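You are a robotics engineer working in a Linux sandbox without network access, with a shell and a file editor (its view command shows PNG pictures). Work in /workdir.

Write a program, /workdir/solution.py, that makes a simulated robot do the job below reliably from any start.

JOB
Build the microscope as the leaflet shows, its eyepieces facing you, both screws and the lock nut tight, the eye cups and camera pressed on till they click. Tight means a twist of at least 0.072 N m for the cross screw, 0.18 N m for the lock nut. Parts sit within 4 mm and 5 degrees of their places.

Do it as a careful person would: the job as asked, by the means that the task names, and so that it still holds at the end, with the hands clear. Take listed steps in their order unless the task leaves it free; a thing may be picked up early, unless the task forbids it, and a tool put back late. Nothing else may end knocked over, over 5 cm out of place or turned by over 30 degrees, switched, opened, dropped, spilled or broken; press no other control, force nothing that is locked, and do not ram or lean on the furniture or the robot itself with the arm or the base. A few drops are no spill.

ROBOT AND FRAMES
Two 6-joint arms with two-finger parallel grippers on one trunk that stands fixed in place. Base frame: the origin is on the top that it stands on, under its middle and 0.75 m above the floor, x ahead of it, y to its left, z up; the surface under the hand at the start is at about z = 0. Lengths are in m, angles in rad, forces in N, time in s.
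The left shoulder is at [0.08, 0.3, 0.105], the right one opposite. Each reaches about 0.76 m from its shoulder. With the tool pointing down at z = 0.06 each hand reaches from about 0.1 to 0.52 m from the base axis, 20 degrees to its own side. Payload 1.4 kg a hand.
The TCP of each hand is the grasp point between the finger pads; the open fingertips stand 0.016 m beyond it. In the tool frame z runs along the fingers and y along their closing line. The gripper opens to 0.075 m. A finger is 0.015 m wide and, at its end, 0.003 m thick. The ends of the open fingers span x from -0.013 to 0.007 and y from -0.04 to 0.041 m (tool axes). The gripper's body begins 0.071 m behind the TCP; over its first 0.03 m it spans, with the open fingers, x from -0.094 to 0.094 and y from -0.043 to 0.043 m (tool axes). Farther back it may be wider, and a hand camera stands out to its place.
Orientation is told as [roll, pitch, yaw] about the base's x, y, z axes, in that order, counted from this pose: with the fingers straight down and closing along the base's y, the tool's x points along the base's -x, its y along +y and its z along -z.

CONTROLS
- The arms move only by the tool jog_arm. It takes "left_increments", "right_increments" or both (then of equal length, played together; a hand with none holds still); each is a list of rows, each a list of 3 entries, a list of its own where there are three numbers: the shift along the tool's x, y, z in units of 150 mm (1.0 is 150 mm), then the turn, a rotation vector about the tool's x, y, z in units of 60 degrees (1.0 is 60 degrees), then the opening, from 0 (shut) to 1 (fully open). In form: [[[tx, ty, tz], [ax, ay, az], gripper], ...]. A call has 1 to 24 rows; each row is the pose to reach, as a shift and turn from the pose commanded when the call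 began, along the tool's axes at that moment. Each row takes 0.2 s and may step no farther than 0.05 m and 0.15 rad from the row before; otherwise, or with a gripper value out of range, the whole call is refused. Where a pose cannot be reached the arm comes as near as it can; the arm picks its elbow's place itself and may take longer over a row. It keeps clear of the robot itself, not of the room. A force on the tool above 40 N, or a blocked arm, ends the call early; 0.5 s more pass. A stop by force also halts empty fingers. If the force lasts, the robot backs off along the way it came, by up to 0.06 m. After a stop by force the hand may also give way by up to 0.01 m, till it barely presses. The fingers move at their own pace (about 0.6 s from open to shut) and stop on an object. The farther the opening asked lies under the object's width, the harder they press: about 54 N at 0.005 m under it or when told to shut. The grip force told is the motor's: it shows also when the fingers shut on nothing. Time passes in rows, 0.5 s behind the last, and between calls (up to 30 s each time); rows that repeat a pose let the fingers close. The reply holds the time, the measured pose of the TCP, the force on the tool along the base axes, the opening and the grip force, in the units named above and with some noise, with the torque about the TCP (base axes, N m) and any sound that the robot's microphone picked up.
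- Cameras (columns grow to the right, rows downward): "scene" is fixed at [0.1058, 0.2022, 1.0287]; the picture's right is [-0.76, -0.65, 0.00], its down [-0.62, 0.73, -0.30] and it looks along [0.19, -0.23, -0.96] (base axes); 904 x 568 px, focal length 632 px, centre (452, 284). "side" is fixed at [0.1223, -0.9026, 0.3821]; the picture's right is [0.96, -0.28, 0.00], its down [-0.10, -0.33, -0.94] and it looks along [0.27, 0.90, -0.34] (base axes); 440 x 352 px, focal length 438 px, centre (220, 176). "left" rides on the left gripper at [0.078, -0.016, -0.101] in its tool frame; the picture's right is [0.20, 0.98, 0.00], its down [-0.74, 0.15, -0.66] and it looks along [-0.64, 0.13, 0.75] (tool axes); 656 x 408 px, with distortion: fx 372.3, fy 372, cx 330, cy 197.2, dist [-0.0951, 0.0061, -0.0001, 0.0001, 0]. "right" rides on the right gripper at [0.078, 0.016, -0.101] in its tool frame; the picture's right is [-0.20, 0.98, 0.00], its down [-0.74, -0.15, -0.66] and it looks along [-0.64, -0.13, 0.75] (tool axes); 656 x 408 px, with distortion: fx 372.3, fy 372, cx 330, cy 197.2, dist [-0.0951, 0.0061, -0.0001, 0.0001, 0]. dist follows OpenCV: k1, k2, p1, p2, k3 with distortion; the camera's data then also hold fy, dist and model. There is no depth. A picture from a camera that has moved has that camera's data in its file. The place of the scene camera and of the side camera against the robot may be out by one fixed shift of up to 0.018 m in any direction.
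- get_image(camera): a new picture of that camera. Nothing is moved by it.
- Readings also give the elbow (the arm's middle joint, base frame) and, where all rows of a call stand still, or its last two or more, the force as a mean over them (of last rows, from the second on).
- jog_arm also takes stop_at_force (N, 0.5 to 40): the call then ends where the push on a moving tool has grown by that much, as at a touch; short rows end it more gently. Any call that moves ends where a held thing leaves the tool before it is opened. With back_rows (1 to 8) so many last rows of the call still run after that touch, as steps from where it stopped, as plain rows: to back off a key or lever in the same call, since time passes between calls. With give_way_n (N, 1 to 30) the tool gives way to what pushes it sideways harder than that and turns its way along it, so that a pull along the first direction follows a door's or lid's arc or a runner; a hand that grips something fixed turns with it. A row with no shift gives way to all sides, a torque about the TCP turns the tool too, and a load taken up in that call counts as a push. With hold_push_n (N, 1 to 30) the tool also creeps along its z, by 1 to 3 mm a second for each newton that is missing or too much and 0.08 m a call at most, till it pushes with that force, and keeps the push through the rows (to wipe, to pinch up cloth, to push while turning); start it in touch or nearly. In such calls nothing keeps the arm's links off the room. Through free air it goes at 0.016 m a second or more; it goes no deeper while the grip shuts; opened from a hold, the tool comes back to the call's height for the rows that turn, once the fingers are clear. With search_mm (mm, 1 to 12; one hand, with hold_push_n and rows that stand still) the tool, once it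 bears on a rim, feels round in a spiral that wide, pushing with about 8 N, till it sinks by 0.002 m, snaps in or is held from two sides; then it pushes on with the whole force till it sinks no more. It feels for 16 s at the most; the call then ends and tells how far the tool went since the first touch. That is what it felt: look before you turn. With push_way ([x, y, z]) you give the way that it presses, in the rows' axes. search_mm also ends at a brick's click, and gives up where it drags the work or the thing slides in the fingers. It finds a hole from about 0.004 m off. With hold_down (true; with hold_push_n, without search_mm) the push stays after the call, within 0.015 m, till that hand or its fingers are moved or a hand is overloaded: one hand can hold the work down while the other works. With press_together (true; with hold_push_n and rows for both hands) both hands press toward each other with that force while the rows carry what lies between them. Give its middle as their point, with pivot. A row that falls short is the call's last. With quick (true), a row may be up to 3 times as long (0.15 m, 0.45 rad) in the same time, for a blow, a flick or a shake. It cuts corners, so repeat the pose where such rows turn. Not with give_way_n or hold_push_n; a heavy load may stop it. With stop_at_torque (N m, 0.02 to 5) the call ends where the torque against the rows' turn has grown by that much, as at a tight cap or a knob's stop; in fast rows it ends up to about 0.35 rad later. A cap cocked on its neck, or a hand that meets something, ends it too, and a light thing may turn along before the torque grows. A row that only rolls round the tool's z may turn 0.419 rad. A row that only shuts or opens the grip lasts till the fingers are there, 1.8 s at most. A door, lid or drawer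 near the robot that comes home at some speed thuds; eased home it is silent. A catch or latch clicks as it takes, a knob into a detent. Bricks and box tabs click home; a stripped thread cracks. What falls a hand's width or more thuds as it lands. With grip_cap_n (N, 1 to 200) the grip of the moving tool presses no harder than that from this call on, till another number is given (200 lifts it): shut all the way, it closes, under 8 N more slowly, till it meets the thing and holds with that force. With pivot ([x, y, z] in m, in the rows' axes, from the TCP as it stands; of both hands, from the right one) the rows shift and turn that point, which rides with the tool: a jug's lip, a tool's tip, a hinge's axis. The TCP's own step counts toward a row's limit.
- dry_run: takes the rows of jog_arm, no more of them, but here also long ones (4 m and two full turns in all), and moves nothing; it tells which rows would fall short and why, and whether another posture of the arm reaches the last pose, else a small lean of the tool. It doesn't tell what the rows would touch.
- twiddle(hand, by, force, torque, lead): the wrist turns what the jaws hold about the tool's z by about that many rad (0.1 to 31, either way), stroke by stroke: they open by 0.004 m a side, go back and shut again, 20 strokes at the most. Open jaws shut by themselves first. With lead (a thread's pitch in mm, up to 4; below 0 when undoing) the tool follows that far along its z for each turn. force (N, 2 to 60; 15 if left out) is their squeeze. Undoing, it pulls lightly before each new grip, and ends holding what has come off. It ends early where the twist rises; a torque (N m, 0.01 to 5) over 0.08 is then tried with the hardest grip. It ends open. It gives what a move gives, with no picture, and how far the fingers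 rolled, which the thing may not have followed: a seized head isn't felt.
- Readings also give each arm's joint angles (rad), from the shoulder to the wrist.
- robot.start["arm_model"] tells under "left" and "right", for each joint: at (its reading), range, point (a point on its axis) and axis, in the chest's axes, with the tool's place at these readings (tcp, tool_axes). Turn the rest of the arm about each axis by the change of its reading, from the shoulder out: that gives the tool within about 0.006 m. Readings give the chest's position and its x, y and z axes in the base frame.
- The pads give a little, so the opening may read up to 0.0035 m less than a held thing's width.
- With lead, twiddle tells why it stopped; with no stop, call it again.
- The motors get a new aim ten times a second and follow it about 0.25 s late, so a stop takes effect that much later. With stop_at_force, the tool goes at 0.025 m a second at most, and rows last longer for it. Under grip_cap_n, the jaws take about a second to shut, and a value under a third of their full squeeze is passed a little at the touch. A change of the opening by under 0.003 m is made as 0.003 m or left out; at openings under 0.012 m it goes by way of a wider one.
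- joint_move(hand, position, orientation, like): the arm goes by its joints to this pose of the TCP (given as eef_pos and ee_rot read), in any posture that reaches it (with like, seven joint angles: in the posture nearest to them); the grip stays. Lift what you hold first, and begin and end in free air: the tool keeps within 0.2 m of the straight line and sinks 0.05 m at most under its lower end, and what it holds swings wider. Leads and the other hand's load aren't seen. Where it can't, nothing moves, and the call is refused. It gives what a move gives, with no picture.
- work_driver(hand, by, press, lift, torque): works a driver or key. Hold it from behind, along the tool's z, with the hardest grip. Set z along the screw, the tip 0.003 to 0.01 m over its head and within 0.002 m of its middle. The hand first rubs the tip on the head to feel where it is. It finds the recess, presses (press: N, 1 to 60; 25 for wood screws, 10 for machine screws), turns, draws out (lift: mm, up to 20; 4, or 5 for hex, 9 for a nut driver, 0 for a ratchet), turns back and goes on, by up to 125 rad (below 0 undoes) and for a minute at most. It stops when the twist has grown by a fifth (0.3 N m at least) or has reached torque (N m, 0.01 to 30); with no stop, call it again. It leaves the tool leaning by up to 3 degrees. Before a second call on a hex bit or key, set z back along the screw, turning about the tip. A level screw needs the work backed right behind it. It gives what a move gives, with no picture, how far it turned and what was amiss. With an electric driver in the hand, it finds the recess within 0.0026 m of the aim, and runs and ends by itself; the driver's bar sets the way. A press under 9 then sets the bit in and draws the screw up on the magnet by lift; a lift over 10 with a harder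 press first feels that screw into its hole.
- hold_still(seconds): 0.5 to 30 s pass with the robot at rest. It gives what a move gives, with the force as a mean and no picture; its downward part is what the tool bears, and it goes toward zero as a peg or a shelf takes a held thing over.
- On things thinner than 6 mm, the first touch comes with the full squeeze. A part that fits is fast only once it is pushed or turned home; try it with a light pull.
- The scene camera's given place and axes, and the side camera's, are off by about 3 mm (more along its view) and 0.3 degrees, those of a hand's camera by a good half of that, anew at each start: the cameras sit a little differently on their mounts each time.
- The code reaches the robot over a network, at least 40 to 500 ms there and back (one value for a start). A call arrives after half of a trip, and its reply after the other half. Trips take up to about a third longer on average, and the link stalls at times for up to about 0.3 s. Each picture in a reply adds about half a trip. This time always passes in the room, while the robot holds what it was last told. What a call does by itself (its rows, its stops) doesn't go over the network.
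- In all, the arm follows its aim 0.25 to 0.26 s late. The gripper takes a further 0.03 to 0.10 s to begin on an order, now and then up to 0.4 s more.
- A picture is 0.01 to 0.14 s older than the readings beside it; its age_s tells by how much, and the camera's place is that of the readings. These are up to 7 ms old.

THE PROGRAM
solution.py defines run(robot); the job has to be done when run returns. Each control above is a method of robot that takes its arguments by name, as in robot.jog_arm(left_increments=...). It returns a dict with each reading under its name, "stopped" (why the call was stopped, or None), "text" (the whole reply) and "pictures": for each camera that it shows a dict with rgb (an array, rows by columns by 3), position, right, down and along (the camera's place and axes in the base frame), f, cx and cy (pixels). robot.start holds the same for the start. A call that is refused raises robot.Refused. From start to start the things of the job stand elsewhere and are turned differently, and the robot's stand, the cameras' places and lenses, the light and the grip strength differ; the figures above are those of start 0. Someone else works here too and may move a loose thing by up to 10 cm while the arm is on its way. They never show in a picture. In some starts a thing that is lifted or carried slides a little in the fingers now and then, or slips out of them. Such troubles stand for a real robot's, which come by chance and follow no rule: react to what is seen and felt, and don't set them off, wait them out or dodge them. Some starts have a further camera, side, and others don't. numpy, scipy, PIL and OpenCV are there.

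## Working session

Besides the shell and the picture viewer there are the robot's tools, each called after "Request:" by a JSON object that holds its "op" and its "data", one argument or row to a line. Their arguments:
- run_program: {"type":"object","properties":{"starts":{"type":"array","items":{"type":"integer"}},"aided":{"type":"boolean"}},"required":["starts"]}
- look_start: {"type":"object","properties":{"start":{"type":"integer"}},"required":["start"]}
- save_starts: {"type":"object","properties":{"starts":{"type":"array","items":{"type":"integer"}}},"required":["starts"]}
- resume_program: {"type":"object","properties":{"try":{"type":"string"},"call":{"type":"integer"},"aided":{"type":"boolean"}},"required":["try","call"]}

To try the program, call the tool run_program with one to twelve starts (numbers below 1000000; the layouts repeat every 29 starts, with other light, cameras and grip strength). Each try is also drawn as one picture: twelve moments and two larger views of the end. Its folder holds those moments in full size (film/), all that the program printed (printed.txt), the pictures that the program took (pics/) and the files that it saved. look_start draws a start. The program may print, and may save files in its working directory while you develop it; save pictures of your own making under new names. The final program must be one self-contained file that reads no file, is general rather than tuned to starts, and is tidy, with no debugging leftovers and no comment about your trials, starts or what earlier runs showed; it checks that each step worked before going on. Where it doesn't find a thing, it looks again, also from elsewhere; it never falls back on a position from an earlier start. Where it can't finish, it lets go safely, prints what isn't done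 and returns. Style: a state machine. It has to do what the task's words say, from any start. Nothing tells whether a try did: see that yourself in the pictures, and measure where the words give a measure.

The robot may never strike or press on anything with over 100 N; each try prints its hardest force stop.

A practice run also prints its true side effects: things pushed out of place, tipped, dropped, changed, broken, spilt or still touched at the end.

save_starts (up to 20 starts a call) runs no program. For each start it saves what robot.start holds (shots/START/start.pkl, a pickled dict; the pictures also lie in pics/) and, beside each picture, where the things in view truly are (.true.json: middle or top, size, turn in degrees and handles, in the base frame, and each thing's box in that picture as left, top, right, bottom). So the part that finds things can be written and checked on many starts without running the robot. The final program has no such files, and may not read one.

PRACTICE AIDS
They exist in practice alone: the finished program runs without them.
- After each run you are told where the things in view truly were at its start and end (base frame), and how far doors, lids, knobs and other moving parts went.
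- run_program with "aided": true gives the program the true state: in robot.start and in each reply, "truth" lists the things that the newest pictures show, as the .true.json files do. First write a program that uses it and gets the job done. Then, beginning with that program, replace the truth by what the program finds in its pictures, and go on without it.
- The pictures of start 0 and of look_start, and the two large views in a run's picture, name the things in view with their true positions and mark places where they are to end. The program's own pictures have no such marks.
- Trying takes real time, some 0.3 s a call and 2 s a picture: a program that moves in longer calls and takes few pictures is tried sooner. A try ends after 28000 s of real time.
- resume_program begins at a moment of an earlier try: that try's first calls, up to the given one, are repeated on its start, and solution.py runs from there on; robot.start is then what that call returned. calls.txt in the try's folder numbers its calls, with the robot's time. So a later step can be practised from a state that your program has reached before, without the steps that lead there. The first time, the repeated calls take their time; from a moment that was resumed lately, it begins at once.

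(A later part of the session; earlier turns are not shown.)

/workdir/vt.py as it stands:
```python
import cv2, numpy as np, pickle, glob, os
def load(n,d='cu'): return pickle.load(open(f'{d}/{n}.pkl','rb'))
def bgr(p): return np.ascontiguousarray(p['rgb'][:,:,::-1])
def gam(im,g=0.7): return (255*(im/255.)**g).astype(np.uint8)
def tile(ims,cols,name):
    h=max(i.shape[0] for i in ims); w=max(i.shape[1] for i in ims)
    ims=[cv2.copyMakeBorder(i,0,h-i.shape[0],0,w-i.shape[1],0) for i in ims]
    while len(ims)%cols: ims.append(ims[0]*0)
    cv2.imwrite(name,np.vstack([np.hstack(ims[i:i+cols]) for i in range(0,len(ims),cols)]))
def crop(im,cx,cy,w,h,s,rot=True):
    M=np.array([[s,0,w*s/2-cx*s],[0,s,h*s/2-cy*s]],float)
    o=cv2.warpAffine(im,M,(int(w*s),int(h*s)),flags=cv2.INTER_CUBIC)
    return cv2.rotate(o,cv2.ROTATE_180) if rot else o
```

```bash
cd /workdir/src; cat j_arm.py k_hands.py; cd ..; cat dev.py exp1.py t16.py
```

```text
from i_plan import *
# ---------------------------------------------------------------------------------------------
# Moving an arm. Goals are true poses of the tool; what is sent is in terms of its readings.

FULL = 75 * MM


class Trouble(Exception):
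    """Something has not gone as planned."""


class Arm:
    def __init__(self, robot, world, hand):
        self.robot, self.world, self.hand, self.tool = robot, world, hand, world.tools[hand]
        self.aim = self.told = told_pose(robot.start, hand)
        self.opening, self.cap, self.reply = FULL, 200, robot.start
        self.lead, self.camera_offsets = np.zeros(6), []
        self.read_picture(robot.start["pictures"][hand])

    def read_picture(self, data):
        """A picture's camera data are a newer reading of the pose, with a small fixed offset."""
        T = camera_pose(data) @ inv(MOUNT[self.hand])
        self.camera_offsets.append(T[:3, 3] - told_pose(self.reply, self.hand)[:3, 3])
        self.told = pose(-np.median(self.camera_offsets, 0)) @ T
        self.tool.read(self.told)

    @property
    def held(self):
        return next((thing for thing in self.world.known() if thing.parent is self.tool), None)

    @property
    def force(self):
        return np.array(self.reply[self.hand + "_wrist_force"])

    def play(self, poses, **options):
        """Sends poses as rows, and tells whether all of them were played."""
        for k in range(0, len(poses), 20):
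            steps = [twist(inv(self.aim) @ T) for T in poses[k:k + 20]]
            rows = [[(x[:3] / 0.15).tolist(), (x[3:] / (60 * DEG)).tolist(), self.opening / FULL] for x in steps]
            self.reply = self.robot.jog_arm(**{self.hand + "_increments": rows}, **options)
            azimuths = np.array([wrist_azimuth(self.hand, T) for T in poses[k:k + 20]])
            swings = [a for a in azimuths[-1] - azimuths if abs(a) > 0.6 * DEG]
            self.aim, self.told = poses[k:k + 20][-1], told_pose(self.reply, self.hand)
            self.tool.read(self.told, swings[-1] if swings else 0.0)
            self.tool.width = self.reply[self.hand + "_gripper_width"]
            if self.reply["stopped"] or "out of reach" in self.reply["text"] or "would meet" in self.reply["text"]:
                self.aim, self.lead = self.told, np.zeros(6)
                return False
        return True

    def joints_for(self, T):
        q = self.tool.joints_for(T)
        if joint_room(q) < -0.03:
            raise Trouble("the %s arm does not reach" % self.hand)
        return q

    def command(self, T):
        """The pose to ask for so that the tool truly comes to T."""
        X = forward(self.hand, self.joints_for(T))
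        return pose(X[:3, 3] + self.lead[:3], rotation(self.lead[3:]) @ X[:3, :3])

    def glide(self, goals, pace=0.01, **options):
        """Goes along straight lines through the goals, by pace metres a row."""
        poses = [self.aim]
        for start, T in zip([self.tool.T] + goals, goals):
            x = twist(inv(start) @ T)
            n = int(max(norm(x[:3]) / pace, norm(x[3:]) / min(10 * pace, 0.12))) + 1
            for k in range(n):
                goal = self.command(between(start, T, (k + 1) / n))
                y = twist(inv(poses[-1]) @ goal)
                m = int(max(norm(y[:3]) / 0.045, norm(y[3:]) / 0.14)) + 1
                poses += [poses[-1] @ nudge(y * (i + 1) / m) for i in range(m)]
        return self.play(poses[1:], **options)

    def settle(self, T, tolerance, point=(0, 0, 0)):
        """Creeps to T till a point of the tool is within tolerance of its place there."""
        for _ in range(6):
            X = forward(self.hand, self.joints_for(T))
            error = np.r_[X[:3, 3] - self.told[:3, 3], rotvec(X[:3, :3] @ self.told[:3, :3].T)]
            if norm(apply(X, point) - apply(self.told, point)) < tolerance and norm(error[3:]) < 15 * tolerance:
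                return True
            self.lead = np.clip(self.lead + 0.7 * error, -LEAD_LIMIT, LEAD_LIMIT)
            self.play([self.command(T)])
        return False

    def travel(self, q, opening=None):
        """Goes to these joint readings on a path that is clear of everything."""
        held = self.held
        space = Space(self.world, self.hand, [(t.shape, t.T) for t in self.world.known() if t is not held])
        if held:
            path = space.path(self.tool.q, q, self.tool.width, apply(held.local, held.kind.skin))
        else:
            self.opening = self.opening if opening is None else opening
            path = space.path(self.tool.q, q, max(self.opening, self.tool.width))
        if path is None:
            raise Trouble("the %s arm finds no free path" % self.hand)
        poses, start = [], inverse(self.hand, self.aim)
        for a, b in zip([self.tool.q if start is None else start] + path, path):
            poses += joint_rows(self.hand, a, b)
        self.lead = np.zeros(6)
        if not self.play(poses):
            raise Trouble("the %s arm was stopped on its way" % self.hand)
        self.aim = between(self.aim, self.told, 0.25)

    def grip(self, opening, cap=None):
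        self.opening, options = opening, {}
        if cap is not None and cap != self.cap:
            self.cap = options["grip_cap_n"] = cap
        self.play([self.aim], **options)
        return self.tool.width


LEAD_LIMIT = np.array([0.012] * 3 + [0.06] * 3)


def joint_rows(hand, a, b):
    """Tool poses along a line of joint angles, with a gentle start and end."""
    frames = [forward(hand, a + (b - a) * s) for s in np.linspace(0, 1, 13)]
    steps = np.array([twist(inv(A) @ B) for A, B in zip(frames, frames[1:])])
    rows = 12 * max(np.linalg.norm(steps[:, :3], axis=1).max() / 0.04, np.linalg.norm(steps[:, 3:], axis=1).max() / 0.125)
    speeds = np.r_[0.25, 0.6, np.ones(max(math.ceil(rows - 1.7), 0)), 0.55, 0.22, 0.08]
    return [forward(hand, a + (b - a) * s) for s in np.cumsum(speeds) / speeds.sum()]
from j_arm import *
# ---------------------------------------------------------------------------------------------
# Looking, picking and putting.


class Lost(Trouble):
    """A thing is not where it was believed to be."""


POSTURES = [rz(heading * DEG) @ ry(-lean * DEG) @ DOWN @ rz(roll * DEG)
            for heading in range(0, 360, 20) for lean in (0, 15, 30, 45) for roll in (0, 45, -45, 90, -90, 135, -135, 180)
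            if lean or not roll]


class Hands:
    def __init__(self, robot):
        self.robot, self.world = robot, World(robot.start)
        self.arms = {hand: Arm(robot, self.world, hand) for hand in HANDS}

    def look(self, camera):
        data = self.robot.get_image(camera=camera)["pictures"][camera]
        if camera in self.arms:
            self.arms[camera].read_picture(data)
        return self.world.follow(self.world.view(data, camera))

    def park(self, hand):
        arm = self.arms[hand]
        if np.abs(arm.tool.q - PARK[hand]).max() > 0.1:
            arm.travel(PARK[hand], FULL)

    def use(self, hand):
        self.park(OTHER[hand])
        return self.arms[hand]

    def viewpoint(self, hand, point, distances, wish):
        """Joints at which the hand's camera looks at a point. wish gives a cost for the line of sight."""
        tool, options = self.world.tools[hand], []
        space = Space(self.world, hand, [(t.shape, t.T) for t in self.world.known()], True)
        ray = MOUNT[hand][:3, :3] @ unit(np.array([0, -0.18, 1]))
        for k, distance in enumerate(distances):
            for R in POSTURES:
                q = tool.rough_joints(pose(point) @ R @ pose(-MOUNT[hand][:3, 3] - ray * distance))
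                if joint_room(q) > 0.1:
                    options.append((wish(R[:3, :3] @ ray) + 0.15 * norm(q - tool.q) + 0.2 * k, len(options), q))
        return next((q for _, _, q in sorted(options)[:150] if min(space.gaps(q, FULL)) > 0.02), None)

    def pick(self, thing, stance):
        arm = self.use(stance.hand)
        grip, planned = stance.grip.T, stance.T
        thing.relabel(min((thing.T @ turn for turn in thing.kind.turns), key=lambda T: norm(T - planned)))

        def goal(back):
            return pose(stance.way * back) @ thing.T @ grip

        arm.travel(arm.joints_for(goal(APPROACH)), stance.opening)
        for back in (APPROACH, 14 * MM):
            if back < APPROACH:
                arm.settle(goal(APPROACH), 2 * MM)
                arm.glide([goal(back)])
            if not self.look(arm.hand).shows(thing):
                arm.glide([goal(APPROACH)])
                raise Lost("the %s is not seen in its place" % thing.kind.name)
            if np.linalg.norm(apply(thing.T, thing.kind.skin) - apply(planned, thing.kind.skin), axis=1).max() > 8 * MM:
                arm.glide([goal(APPROACH)])
                raise Trouble("the %s has moved" % thing.kind.name)
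        arm.settle(goal(14 * MM), 1 * MM)
        arm.glide([goal(0)], 5 * MM)
        arm.settle(goal(0), 0.7 * MM)
        width = arm.grip(0, thing.kind.squeeze)
        note("grip", thing.kind.name, width, twist(inv(goal(0)) @ arm.tool.T))
        if abs(width - stance.grip.width + 1.5 * MM) > 3.5 * MM:
            arm.grip(stance.opening)
            arm.glide([goal(APPROACH)])
            raise Lost("the fingers missed the %s" % thing.kind.name)
        self.clasp(arm, thing, grip)
        arm.glide([pose(UP * HOVER) @ arm.tool.T], 5 * MM)

    def clasp(self, arm, thing, grip):
        """Takes in that the closing fingers have centred the thing and squared it to themselves."""
        thing.attach(arm.tool)
        A = adjoint(inv(thing.local))
        thing.loosen(A @ spread(np.array([0.3, 3, 0.3]) * MM, np.array([2, 0.5, 2])) @ A.T)
        axes = np.eye(6)[[1, 3, 5]]
        arm.tool.measure(thing, axes @ twist(thing.local @ grip), np.diag([0.3 * MM, 0.5 * DEG, 0.5 * DEG]) ** 2, axes)
        arm.tool.load = thing.kind.mass

    def release(self, arm, stance, parent):
        thing = arm.held
        thing.attach(parent)
        arm.tool.load = 0.0
        arm.grip(stance.opening)
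        return thing

    def withdraw(self, arm, stance):
        T = arm.tool.T
        arm.glide([pose(stance.way * 8 * MM) @ T], 4 * MM)
        arm.glide([pose(stance.way * APPROACH) @ T])

    def put(self, stance):
        """Sets the held thing down on the table."""
        arm = self.arms[stance.hand]
        thing = arm.held

        def goal(height):
            return pose(UP * height) @ stance.T @ inv(thing.local)

        arm.travel(arm.joints_for(goal(HOVER)))
        self.look(arm.hand)
        arm.settle(goal(HOVER), 2 * MM)
        arm.glide([goal(4 * MM), goal(-1.5 * MM)], 4 * MM)
        note("put", thing.kind.name, twist(inv(stance.T) @ thing.T))
        self.release(arm, stance, None)
        thing.put(shift(*(thing.T - stance.T)[:2, 3], 0) @ stance.T, 1.5 * MM, 2 if thing.kind.folds else 0.1)
        self.withdraw(arm, stance)
        self.look(arm.hand)

    def insert(self, step, carrier, stance):
        """Brings the held thing into or over its seat."""
        arm = self.arms[stance.hand]
        thing = arm.held
        seat = step.seat @ min(thing.kind.turns, key=lambda turn: norm(carrier.T @ step.seat @ turn - stance.T))

        def goal(height):
            return carrier.T @ seat @ shift(0, 0, height) @ inv(thing.local)

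        def offset():
            return twist(inv(carrier.T @ seat) @ thing.T)

        arm.travel(arm.joints_for(goal(step.depth + HOVER)))
        self.look(arm.hand)
        arm.settle(goal(step.depth + HOVER), 1.5 * MM, thing.local[:3, 3])
        arm.glide([goal(step.depth + 4 * MM)], 5 * MM)
        self.look(arm.hand)
        arm.settle(goal(step.depth + 4 * MM), 0.4 * MM, thing.local[:3, 3])
        note("hover", offset(), np.sqrt(np.diag(thing.doubt(carrier))), arm.force)
        arm.glide([goal(step.depth - 5 * MM)], 1.5 * MM)
        note("probe", offset() - [0, 0, step.depth, 0, 0, 0], arm.force)
        if offset()[2] > step.depth - 2 * MM and step.depth - step.short > 2 * MM:
            way = arm.aim[:3, :3].T @ -(carrier.T @ seat)[:3, 2]
            arm.play([arm.aim] * 2, hold_push_n=8, search_mm=4, push_way=way.tolist())
            note("search", offset() - [0, 0, step.depth, 0, 0, 0], arm.force, arm.reply["text"].split("chest axes")[-1][55:])
            arm.aim, arm.lead = arm.told, np.zeros(6)
        if offset()[2] > step.depth - 2 * MM and step.depth - step.short > 2 * MM:
            raise Trouble("the %s does not go in" % step.name)
        start, axis = arm.tool.T, (carrier.T @ seat)[:3, 2]
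        arm.lead = np.r_[arm.aim[:3, 3] - arm.told[:3, 3], rotvec(arm.aim[:3, :3] @ arm.told[:3, :3].T)]
        arm.glide([pose(axis * (step.short - 2.5 * MM - offset()[2])) @ start], 5 * MM)
        note("home", offset(), arm.force)
# dev harness: call counting, checkpoints, overlays, truth
import sys,os,pickle,json,time,io
sys.path[:0]=['/workdir','/workdir/src']
import importlib
MODS=sorted(f[:-3] for f in os.listdir('/workdir/src') if f.endswith('.py'))
top=importlib.import_module(MODS[-1]); globals().update({k:v for k,v in vars(top).items() if not k.startswith('__')})
import dv
from t6 import KN,truth_pose,things_of,LEAF,desc
def fmt(x):
    if isinstance(x,np.ndarray):
        if x.shape==(6,): return '[%s|%s]'%(' '.join('%.1f'%(v*1e3) for v in x[:3]),' '.join('%.1f'%(v/DEG) for v in x[3:]))
        return '['+' '.join('%.3g'%v for v in x.ravel())+']'
    return '%.4g'%x if isinstance(x,float) else str(x)
class Rob:
    def __init__(s,robot): s.r,s.n,s.start,s.Refused,s.t,s.truth=robot,0,robot.start,robot.Refused,0,None; s.log=open('log.txt','w')
    def __getattr__(s,k):
        def f(**kw):
            s.n+=1; r=getattr(s.r,k)(**kw); s.t=r.get('time_s',s.t)
            if 'truth' in r: s.truth=things_of(r['truth'])
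            ex=[l for l in r.get('text','').split('\n') if not l.startswith(('time_s','left_','right_','chest','stops so far')) and 'joints allow' not in l and k!='get_image']
            if ex: s.note('   !',' / '.join(ex)[:400])
            return r
        return f
    def note(s,*a): print(s.n,*map(fmt,a),file=s.log,flush=True)
R=[None]
def _note(*a): R[0].note(*a) if R[0] else print(*map(fmt,a))
for m in MODS:
    if hasattr(sys.modules[m],'note'): sys.modules[m].note=_note
note=_note
NAMED={}
for k,v in list(globals().items()):
    if isinstance(v,Kind):
        NAMED[k]=v; NAMED[k+'.s']=v.shape
        for i,g in enumerate(v.grips): NAMED[f'{k}.g{i}']=g
for i,st in enumerate(STEPS): NAMED[f'st{i}']=st
IDS={id(v):k for k,v in NAMED.items()}
class Pk(pickle.Pickler):
    def persistent_id(s,o): return 'robot' if isinstance(o,Rob) else IDS.get(id(o))
class Up(pickle.Unpickler):
    def persistent_load(s,k): return R[0] if k=='robot' else NAMED[k]
def save(obj,tag):
    os.makedirs('ck',exist_ok=True); Pk(open(f'ck/{R[0].n}.pkl','wb')).dump(obj); note('== checkpoint',tag,'t=%.0f'%R[0].t)
def restore(path):
    if R[0] is not None: R[0].n=int(os.path.basename(path)[:-4])
    return Up(open(path,'rb')).load()
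import zlib
_view,_follow=World.view,World.follow
def view(w,data,name):
    if R[0] is not None:
        f=io.BytesIO(); d=dict(data); d['rgb']=cv2.imencode('.png',np.asarray(d['rgb']))[1]; Pk(f).dump((w,d,name)); os.makedirs('o',exist_ok=True)
        open(f'o/{R[0].n}.z','wb').write(zlib.compress(f.getvalue(),1))
    return _view(w,data,name)
def brief(v): return ' '.join(f'{t.kind.name.split()[-1][:5]}:{v.amount[t]:.0f}/{q:.2f}' for t,q in v.quality.items())
def follow(w,v,*a,**k):
    _follow(w,v,*a,**k)
    if R[0] is not None: note('  look',brief(v))
    return v
World.view,World.follow=view,follow
def rundir(r):
    import glob; r=str(r); return glob.glob(f'/workdir/runs/{int(r.split("_")[0]):03d}_start{r.split("_")[1] if "_" in r else "*"}')[0]
def replay(r,n):
    w,d,name=Up(io.BytesIO(zlib.decompress(open(f'{rundir(r)}/o/{n}.z','rb').read()))).load(); d['rgb']=cv2.imdecode(d['rgb'],1)
    return w,d,name
def start(robot):
    R[0]=Rob(robot); return R[0]
def from_truth(w,truth):
    for t in truth:
        k=KN.get(t['name'])
        if k is None: continue
        T=truth_pose(t,k)
        if any(x.kind is k and norm(apply(x.T,k.shape.centre)-apply(T,k.shape.centre))<0.012 for x in w.known()): continue
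        x=next((x for x in w.things if x.kind is k and not x.known),None)
        if x: x.put(T,1.5*MM,1.5 if k.folds or k is SCREW else .1)
Tool.slack=0.0
import sys; sys.path.insert(0,'/workdir')
from dev import *
import traceback
RESUME="/workdir/runs/012_start0/ck/34.pkl"
UPTO=4
def fetch(H,thing,step,carrier):
    w=H.world
    for attempt in range(4):
        P=Planner(w,thing); F=P.fittings('right',carrier.T@step.seat,step,P.grips)
        note('fittings',len(F),*[desc(f) for f in F[:3]])
        picks=P.picks('right',thing.T,[f.grip for f in F],6)
        try:
            if picks:
                cost={f.grip:f for f in F}; p=min(picks,key=lambda p:p.cost+p.grip.cost+cost[p.grip].cost)
                note('pick',desc(p),'fit',desc(cost[p.grip])); H.pick(thing,p); return cost[p.grip]
            for hand in HANDS:
                picks=P.picks(hand,thing.T,P.grips,6)
                plan=picks and P.transfer(picks,P.spots((thing.T[:3,3]+w.base.T[:3,3])/2),[f.grip for f in F])
                if plan: break
            note('transfer',hand,desc(plan[0]),desc(plan[1]),plan[1].T[:2,3])
            H.pick(thing,plan[0]); H.put(plan[1])
        except Trouble as e: note('trouble',e)
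def run(robot):
    rob=start(robot)
    try:
        if RESUME: H,built,k0=restore(RESUME); w=H.world
        else:
            H=Hands(rob); w=H.world; from_truth(w,things_of(robot.start['truth'])); b=w.base.T
            w.fixtures=[(LEAF,shift(max(.525,b[0,3]+.125),b[1,3]-.03,0))]
            for hand in HANDS[::-1]:
                arm=H.arms[hand]; arm.travel(np.r_[0,PARK[hand][1:]]); H.park(hand)
            H.look('scene'); from_truth(w,rob.truth)
            for hand in HANDS[::-1]:
                arm=H.use(hand); sg=1 if hand=='left' else -1
                for k,(p,az) in enumerate([((.3,sg*.1),-60*sg),((.45,sg*.3),-40),((.3,sg*.25),70),(b[:2,3],0),(b[:2,3],80),(b[:2,3],-80)]):
                    want=unit(np.array([math.cos(az*DEG),math.sin(az*DEG),-1.0]))
                    q=H.viewpoint(hand,np.r_[p,0],(0.28,0.33),lambda d:angle_between(d,want))
                    if q is None: continue
                    arm.travel(q); H.look(hand); from_truth(w,rob.truth)
            built={'base':w.base}; k0=0
        for k,step in list(enumerate(STEPS))[k0:UPTO]:
            save((H,built,k),step.name)
            thing=next(t for t in w.known() if t.kind is step.kind and t.parent is None); carrier=built[step.carrier]
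            st=fetch(H,thing,step,carrier); arm=H.arms['right']
            H.insert(step,carrier,st)
            H.release(arm,st,carrier); thing.loosen(loosely(thing.shape,.7*MM,1)); H.withdraw(arm,st); H.look('right')
            note('result',twist(inv(step.seat)@thing.local)); built[step.name]=thing
        save((H,built,UPTO),'end')
    except Exception: note(traceback.format_exc())
# detection in the saved scene pictures
from dev import *
import g_world,h_find
V='-v' in sys.argv
if not V: g_world.note=h_find.note=lambda *a:0
from vt import tile
ims=[]
for s in [int(a) for a in sys.argv[1:] if a.isdigit()]:
    st=pickle.load(open(f'shots/{s}/start.pkl','rb')); w=World(st); t0=time.time(); v=w.view(st['pictures']['scene'],'scene'); S=Search(w,v); S.run(); t0=time.time()-t0
    tr=things_of(json.load(open(f'shots/{s}/pics/000_scene.true.json'))); off=np.zeros(2); out=[]; used=set()
    mid=lambda t:apply(t.T,t.shape.centre)[:2]
    if w.base.known: off=np.array(tr[0]['centre'][:2])-mid(w.base)
    for t in tr:
        k=KN.get(t['name'])
        if not k: continue
        m=[x for x in w.known() if x.kind is k and norm(mid(x)+off-t['centre'][:2])<.02]
        if m:
            used.add(m[0]); e=wrap(yaw_of(m[0].T)-t['yaw']*DEG,2*math.pi/(k.folds or 1))/DEG
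            if k.folds and abs(e)>5: out.append(f'YAW:{k.name}{e:.0f}')
        elif 'box' in t:
            b=t['box']; out.append(f"miss:{k.name.split()[-1]}({v.picture.free[max(b[1],0):b[3]+1,max(b[0],0):b[2]+1].mean():.1f})")
    print(s,f'{t0:.1f}s',*out,'| extra:',*[x.kind.name.split()[-1] for x in w.known() if x not in used])
    back=inv(v.camera.T); im=dv.draw(v.picture,[(t.shape,back@t.T) for t in w.known()],1.5); m=cv2.resize(((S.open>0)&~S.wood).astype(np.uint8),im.shape[1::-1])>0; im[m]=im[m]//2+np.array([0,110,110],np.uint8); ims.append(im)
if V: tile(ims,1,'v/a.png')
```

View /workdir/start0/pics/000_scene.png

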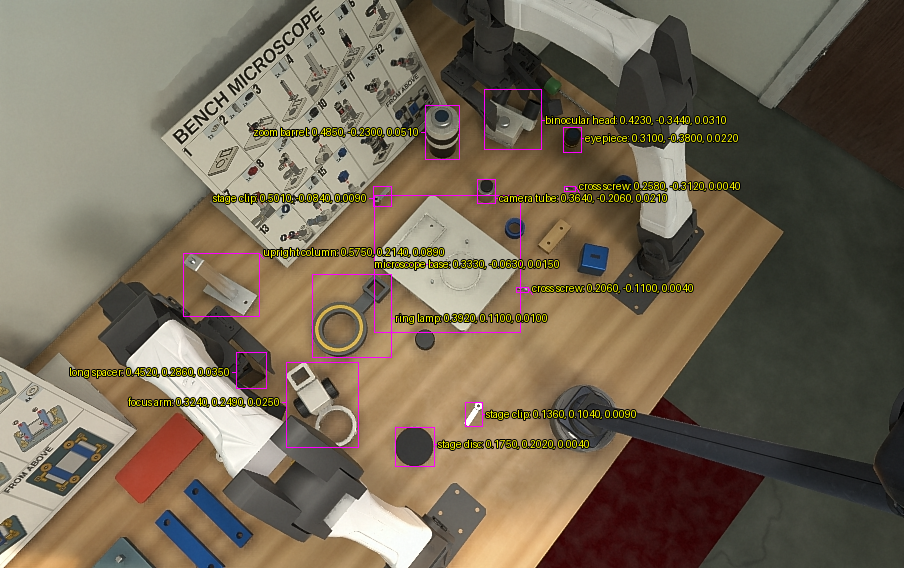

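```bash
cd /workdir; cat t6.py ov.py dv.py vt.py; ls cu v; cat solution.py | head -30
```

```text
# offline feasibility of the fittings in every layout
from dv import *
from i_plan import *
import json,time
KN={'microscope base':BASE,'stage disc':DISC,'stage clip':CLIP,'upright column':COLUMN,'long spacer':LONG,'ring lamp':LAMP,'short spacer':SHORT,'focus arm':FOCUS,'zoom barrel':BARREL,'binocular head':HEAD,'eyepiece':EYEPIECE,'camera tube':TUBE,'cross screw':SCREW,'lock nut':NUT,'eye cup':CUP,'camera':CAMERA}
LYING=mm(0,0,2.5)@ry(-83.5*DEG)
def truth_pose(t,kind):
    sh=kind.shape; R=rz(t['yaw']*DEG)
    if kind is SCREW: return shift(*t['centre'][:2],0)@R@rz(math.pi)@mm(-9,0,0)@SCREW.rests[0]
    return shift(*t['centre'][:2],0)@R@shift(-sh.centre[0],-sh.centre[1],0)
def things_of(x): return x if isinstance(x,list) else x['things']
LEAF=Shape([Solid(WHITE,(0,320),box=(30,440),frame=mm(15,0,0)@ry(30*DEG))],30)
def world(s):
    st=pickle.load(open(f'shots/{s}/start.pkl','rb')); w=World(st)
    for t in things_of(json.load(open(f'shots/{s}/pics/000_scene.true.json'))):
        k=KN.get(t['name'])
        if k: next(x for x in w.things if x.kind is k and not x.known).put(truth_pose(t,k),1e-3,1)
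    b=w.base.T; w.things[-1].put(shift(max(.525,b[0,3]+.125),b[1,3]-.02,0),5e-3,1)
    return w
def desc(s): 
    T=s.T@s.grip.T; return f"c{s.cost+s.grip.cost:.1f} l{s.grip.lean} w{s.grip.width*1e3:.0f} h{math.degrees(math.atan2(T[1,2],T[0,2])):.0f}{'^' if T[2,0]>0.05 else ''}"
if __name__=='__main__':
  for s in map(int,sys.argv[1:]):
    w=world(s); b=w.base.T
    if abs(yaw_of(b)/DEG+90)>30: w.base.put(shift(*b[:3,3])@rz(-90*DEG),1e-3,1)
    print('start',s,w.base.T[:2,3],yaw_of(w.base.T)/DEG)
    for t in w.things[1:]: t.known=False
    built={'base':w.base}
    for step,t in zip(STEPS,w.things[1:]):
        t0=time.time(); P=Planner(w,t); seat=built[step.carrier].T@step.seat
        F=P.fittings('right',seat,step,P.grips)
        print(f'  {step.name:15s} {len(P.grips):3d} {len(F):3d} {time.time()-t0:.1f}s',' | '.join(desc(f) for f in F[:4]),' leans',sorted({f.grip.lean for f in F}))
        t.put(seat,1e-3,1); built[step.name]=t
# ov.py RUN n1 n2 ... [-r raw] [-b before] [-c x,y,w,h] [-s scale] [-k kindname]: tile overlays
from dev import *
from vt import tile,gam
a=sys.argv[1:]; c=None; s=1.0; kn=None
if '-c' in a: c=list(map(int,a[a.index('-c')+1].split(',')))
if '-s' in a: s=float(a[a.index('-s')+1])
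if '-k' in a: kn=a[a.index('-k')+1]
ns=[x for i,x in enumerate(a[1:],1) if x.isdigit() and a[i-1] not in('-s',)]; ims=[]
for n in ns:
    w,d,name=replay(a[0],n); v=w.view(d,name)
    if '-b' not in a: w.follow(v); print(n,brief(v))
    back=inv(v.camera.T); vis=[t for t in w.known() if v.picture.may_show(apply(back@t.T,t.shape.centre),t.shape.radius)]
    bodies=[(t.shape,back@t.T) for t in vis]; S=max(s,2)
    im=dv.draw(v.picture,bodies,S,ks=[] if '-r' in a else range(len(vis)),g=0.7)
    if kn:
        t=min((t for t in vis if kn in t.kind.name),key=lambda t:norm(apply(back@t.T,t.shape.centre))); uv=v.picture.project(apply(back@t.T,t.shape.centre)); W,H_=(c or [0,0,160,160])[2:]
        cc=[int(max(0,uv[0]-W/2)),int(max(0,uv[1]-H_/2)),W,H_]
    else: cc=c
    if cc: im=im[int(S*cc[1]):int(S*(cc[1]+cc[3])),int(S*cc[0]):int(S*(cc[0]+cc[2]))]
    im=cv2.resize(im,None,fx=s/S,fy=s/S,interpolation=cv2.INTER_AREA); cv2.putText(im,n,(3,14),0,.5,(255,255,255)); ims.append(im)
tile(ims,min(len(ims),max(1,1400//ims[0].shape[1])),'v/a.png')
import sys; sys.path.insert(0,'/workdir/src')
from e_kin import *
import pickle, os, glob
from vt import tile, crop, gam, load
np.set_printoptions(linewidth=200,suppress=True,precision=2)
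def draw(pic,bodies,s=2,ks=None,g=0.75,box=None,mask=False):
    im=(255*(pic.rgb[:,:,::-1]/255.)**g).astype(np.uint8)
    if mask: im[pic.free==0]=im[pic.free==0]//2+np.array([60,0,0],np.uint8)
    im=cv2.resize(im,None,fx=s,fy=s,interpolation=cv2.INTER_CUBIC)
    for k in (range(len(bodies)) if ks is None else ks):
        E=Edges(pic,bodies,k)
        for u,v in (E.uv+0.5)*s-0.5: cv2.circle(im,(int(round(u)),int(round(v))),1 if s>2.9 else 0,[(0,0,255),(0,255,0),(255,0,255)][k%3],-1)
    if box is not None: im=im[max(0,int(box[1]*s)):int(box[3]*s),max(0,int(box[0]*s)):int(box[2]*s)]
    return im
def around(pic,body,pad=8):
    uv=pic.project(apply(body[1],body[0].rows[:,:3])); return [*(uv.min(0)-pad),*(uv.max(0)+pad)]
import cv2, numpy as np, pickle, glob, os
def load(n,d='cu'): return pickle.load(open(f'{d}/{n}.pkl','rb'))
def bgr(p): return np.ascontiguousarray(p['rgb'][:,:,::-1])
def gam(im,g=0.7): return (255*(im/255.)**g).astype(np.uint8)
def tile(ims,cols,name):
    h=max(i.shape[0] for i in ims); w=max(i.shape[1] for i in ims)
    ims=[cv2.copyMakeBorder(i,0,h-i.shape[0],0,w-i.shape[1],0) for i in ims]
    while len(ims)%cols: ims.append(ims[0]*0)
    cv2.imwrite(name,np.vstack([np.hstack(ims[i:i+cols]) for i in range(0,len(ims),cols)]))
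def crop(im,cx,cy,w,h,s,rot=True):
    M=np.array([[s,0,w*s/2-cx*s],[0,s,h*s/2-cy*s]],float)
    o=cv2.warpAffine(im,M,(int(w*s),int(h*s)),flags=cv2.INTER_CUBIC)
    return cv2.rotate(o,cv2.ROTATE_180) if rot else o
cu:
binocular_head10_0.pkl
binocular_head10_1.pkl
binocular_head10_2.pkl
binocular_head10_3.pkl
block_0.pkl
block_1.pkl
block_2.pkl
block_3.pkl
cam_0.pkl
cam_1.pkl
cam_2.pkl
cam_3.pkl
camera_tube13_0.pkl
camera_tube13_1.pkl
camera_tube13_2.pkl
camera_tube13_3.pkl
cross_screw14_0.pkl
cross_screw14_1.pkl
cross_screw14_2.pkl
cross_screw14_3.pkl
cross_screw15_0.pkl
cross_screw15_1.pkl
cross_screw15_2.pkl
cross_screw15_3.pkl
cupa_0.pkl
cupa_1.pkl
cupa_2.pkl
cupa_3.pkl
driver_0.pkl
driver_1.pkl
driver_2.pkl
driver_3.pkl
eyepiece11_0.pkl
eyepiece11_1.pkl
eyepiece11_2.pkl
eyepiece11_3.pkl
eyepiece12_0.pkl
eyepiece12_1.pkl
eyepiece12_2.pkl
eyepiece12_3.pkl
focus_arm8_0.pkl
focus_arm8_1.pkl
focus_arm8_2.pkl
focus_arm8_3.pkl
grip_0.pkl
grip_1.pkl
grip_2.pkl
grip_3.pkl
grip_4.pkl
grip_5.pkl
gripown_0.pkl
gripown_1.pkl
gripown_2.pkl
gripown_3.pkl
gripown_4.pkl
gripown_5.pkl
long_spacer5_0.pkl
long_spacer5_1.pkl
long_spacer5_2.pkl
long_spacer5_3.pkl
microscope_base0_0.pkl
microscope_base0_1.pkl
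microscope_base0_2.pkl
microscope_base0_3.pkl
nut_0.pkl
nut_1.pkl
nut_2.pkl
nut_3.pkl
ring_lamp6_0.pkl
ring_lamp6_1.pkl
ring_lamp6_2.pkl
ring_lamp6_3.pkl
short_spacer7_0.pkl
short_spacer7_1.pkl
short_spacer7_2.pkl
short_spacer7_3.pkl
stage_clip2_0.pkl
stage_clip2_1.pkl
stage_clip2_2.pkl
stage_clip2_3.pkl
stage_clip3_0.pkl
stage_clip3_1.pkl
stage_clip3_2.pkl
stage_clip3_3.pkl
stage_disc1_0.pkl
stage_disc1_1.pkl
stage_disc1_2.pkl
stage_disc1_3.pkl
upright_column4_3.pkl
zoom_barrel9_0.pkl
zoom_barrel9_1.pkl
zoom_barrel9_2.pkl
zoom_barrel9_3.pkl

v:
a.png
b.png
c.png
l1.png
l1s.png
l2.png
l2s.png
l3.png
l3s.png
leaf0.png
sc0.png
sc1.png
sc2.png
import sys; sys.path.insert(0,'/workdir')
from dev import *
import traceback
def run(robot):
    rob=start(robot)
    try:
        H=Hands(rob); w=H.world; from_truth(w,things_of(robot.start['truth'])); b=w.base.T
        w.fixtures=[(LEAF,shift(max(.525,b[0,3]+.125),b[1,3]-.03,0))]
        for hand in HANDS[::-1]:
            arm=H.arms[hand]; arm.travel(np.r_[0,PARK[hand][1:]]); H.park(hand)
        H.look('scene'); from_truth(w,rob.truth)
        rng=np.random.default_rng(1); arm=H.arms['right']; big=[t for t in w.known() if t.kind in(BASE,LAMP,FOCUS,HEAD)]+[w.base]*3; L=[]
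        for k in range(45):
            t=big[rng.integers(len(big))]; az=rng.uniform(-3,3); el=rng.uniform(.5,1.5); want=np.array([math.cos(az)*math.cos(el),math.sin(az)*math.cos(el),-math.sin(el)])
            q=H.viewpoint('right',apply(t.T,t.shape.centre),(rng.uniform(.2,.3),),lambda d:angle_between(d,want)+rng.uniform(0,.7))
            if q is None: continue
            try:
                for j in range(3):
                    q0=arm.tool.q
                    arm.travel(q+(j>0)*rng.choice([-1,1],6)*.03); qr=arm.tool.q; H.look('right'); L.append((rob.n,q0,qr,arm.tool.q,arm.force,arm.reply['right_wrist_torque']))
            except Trouble as e: note(e)
        pickle.dump(L,open('L.pkl','wb'))
    except Exception: note(traceback.format_exc())
```

```bash
cd /workdir; export OMP_NUM_THREADS=1; python3 t16.py 1 -v
```

```text
   leaflet 0.8657 1.606 [0.543 -0.402] 0.6892
   leaflet 0.7037 1.784 [0.547 0.367] 0.002383
   patch [503 306] 189.5 base 1.56 column 0.00
   patch [396 334] 84.38 ring lamp 1.61 column 0.00
   patch [226 339] 60.06 column 1.60 focus arm 0.00 binocular head 0.00
   patch [560 411] 53.67 stage disc 1.96 long spacer 0.00 camera tube 0.00
   patch [528 475] 48.53 long spacer 1.95 camera tube 0.00 eyepiece 0.75
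   patch [589 172] 55.38 camera 1.50
   patch [295 381] 40.73 short spacer 1.91
   patch [577 344] 32.45 lock nut 1.93 eyepiece 1.33 camera tube 0.00
   patch [561 227] 36.3 eye cup 1.75
   patch [544 194] 30.42 eyepiece 1.67 camera tube 1.16 wooden block 0.00
   patch [283 516] 21.88 wooden block 0.00 stage clip 0.00
   patch [257 492] 21.18 screw 0.00 stage clip 0.00
   patch [312 542] 20.09 screw 0.83 stage clip 0.00
   patch [602 224] 26.24 camera tube 1.54 stage clip 0.64 eyepiece 0.93
   patch [349 297] 19.32 screw 1.40 stage clip 0.00
   patch [186 562] 13.71 screw 0.00
   patch [151 468] 12.52 screw 1.65 stage clip 0.00
   patch [343 563] 9.804 stage clip 0.00
   patch [621 282] 11.54 wooden block 1.12
   patch [408 247] 4.928 stage clip 0.00
   patch [395 259] 4.292 stage clip 0.00
   patch [422 234] 4.081 stage clip 0.00
1 4.0s miss:clip(0.0) miss:arm(1.0) miss:barrel(1.0) miss:head(1.0) miss:screw(1.0) miss:screw(0.0) | extra: screw screw nut cup camera leaflet leaflet
```

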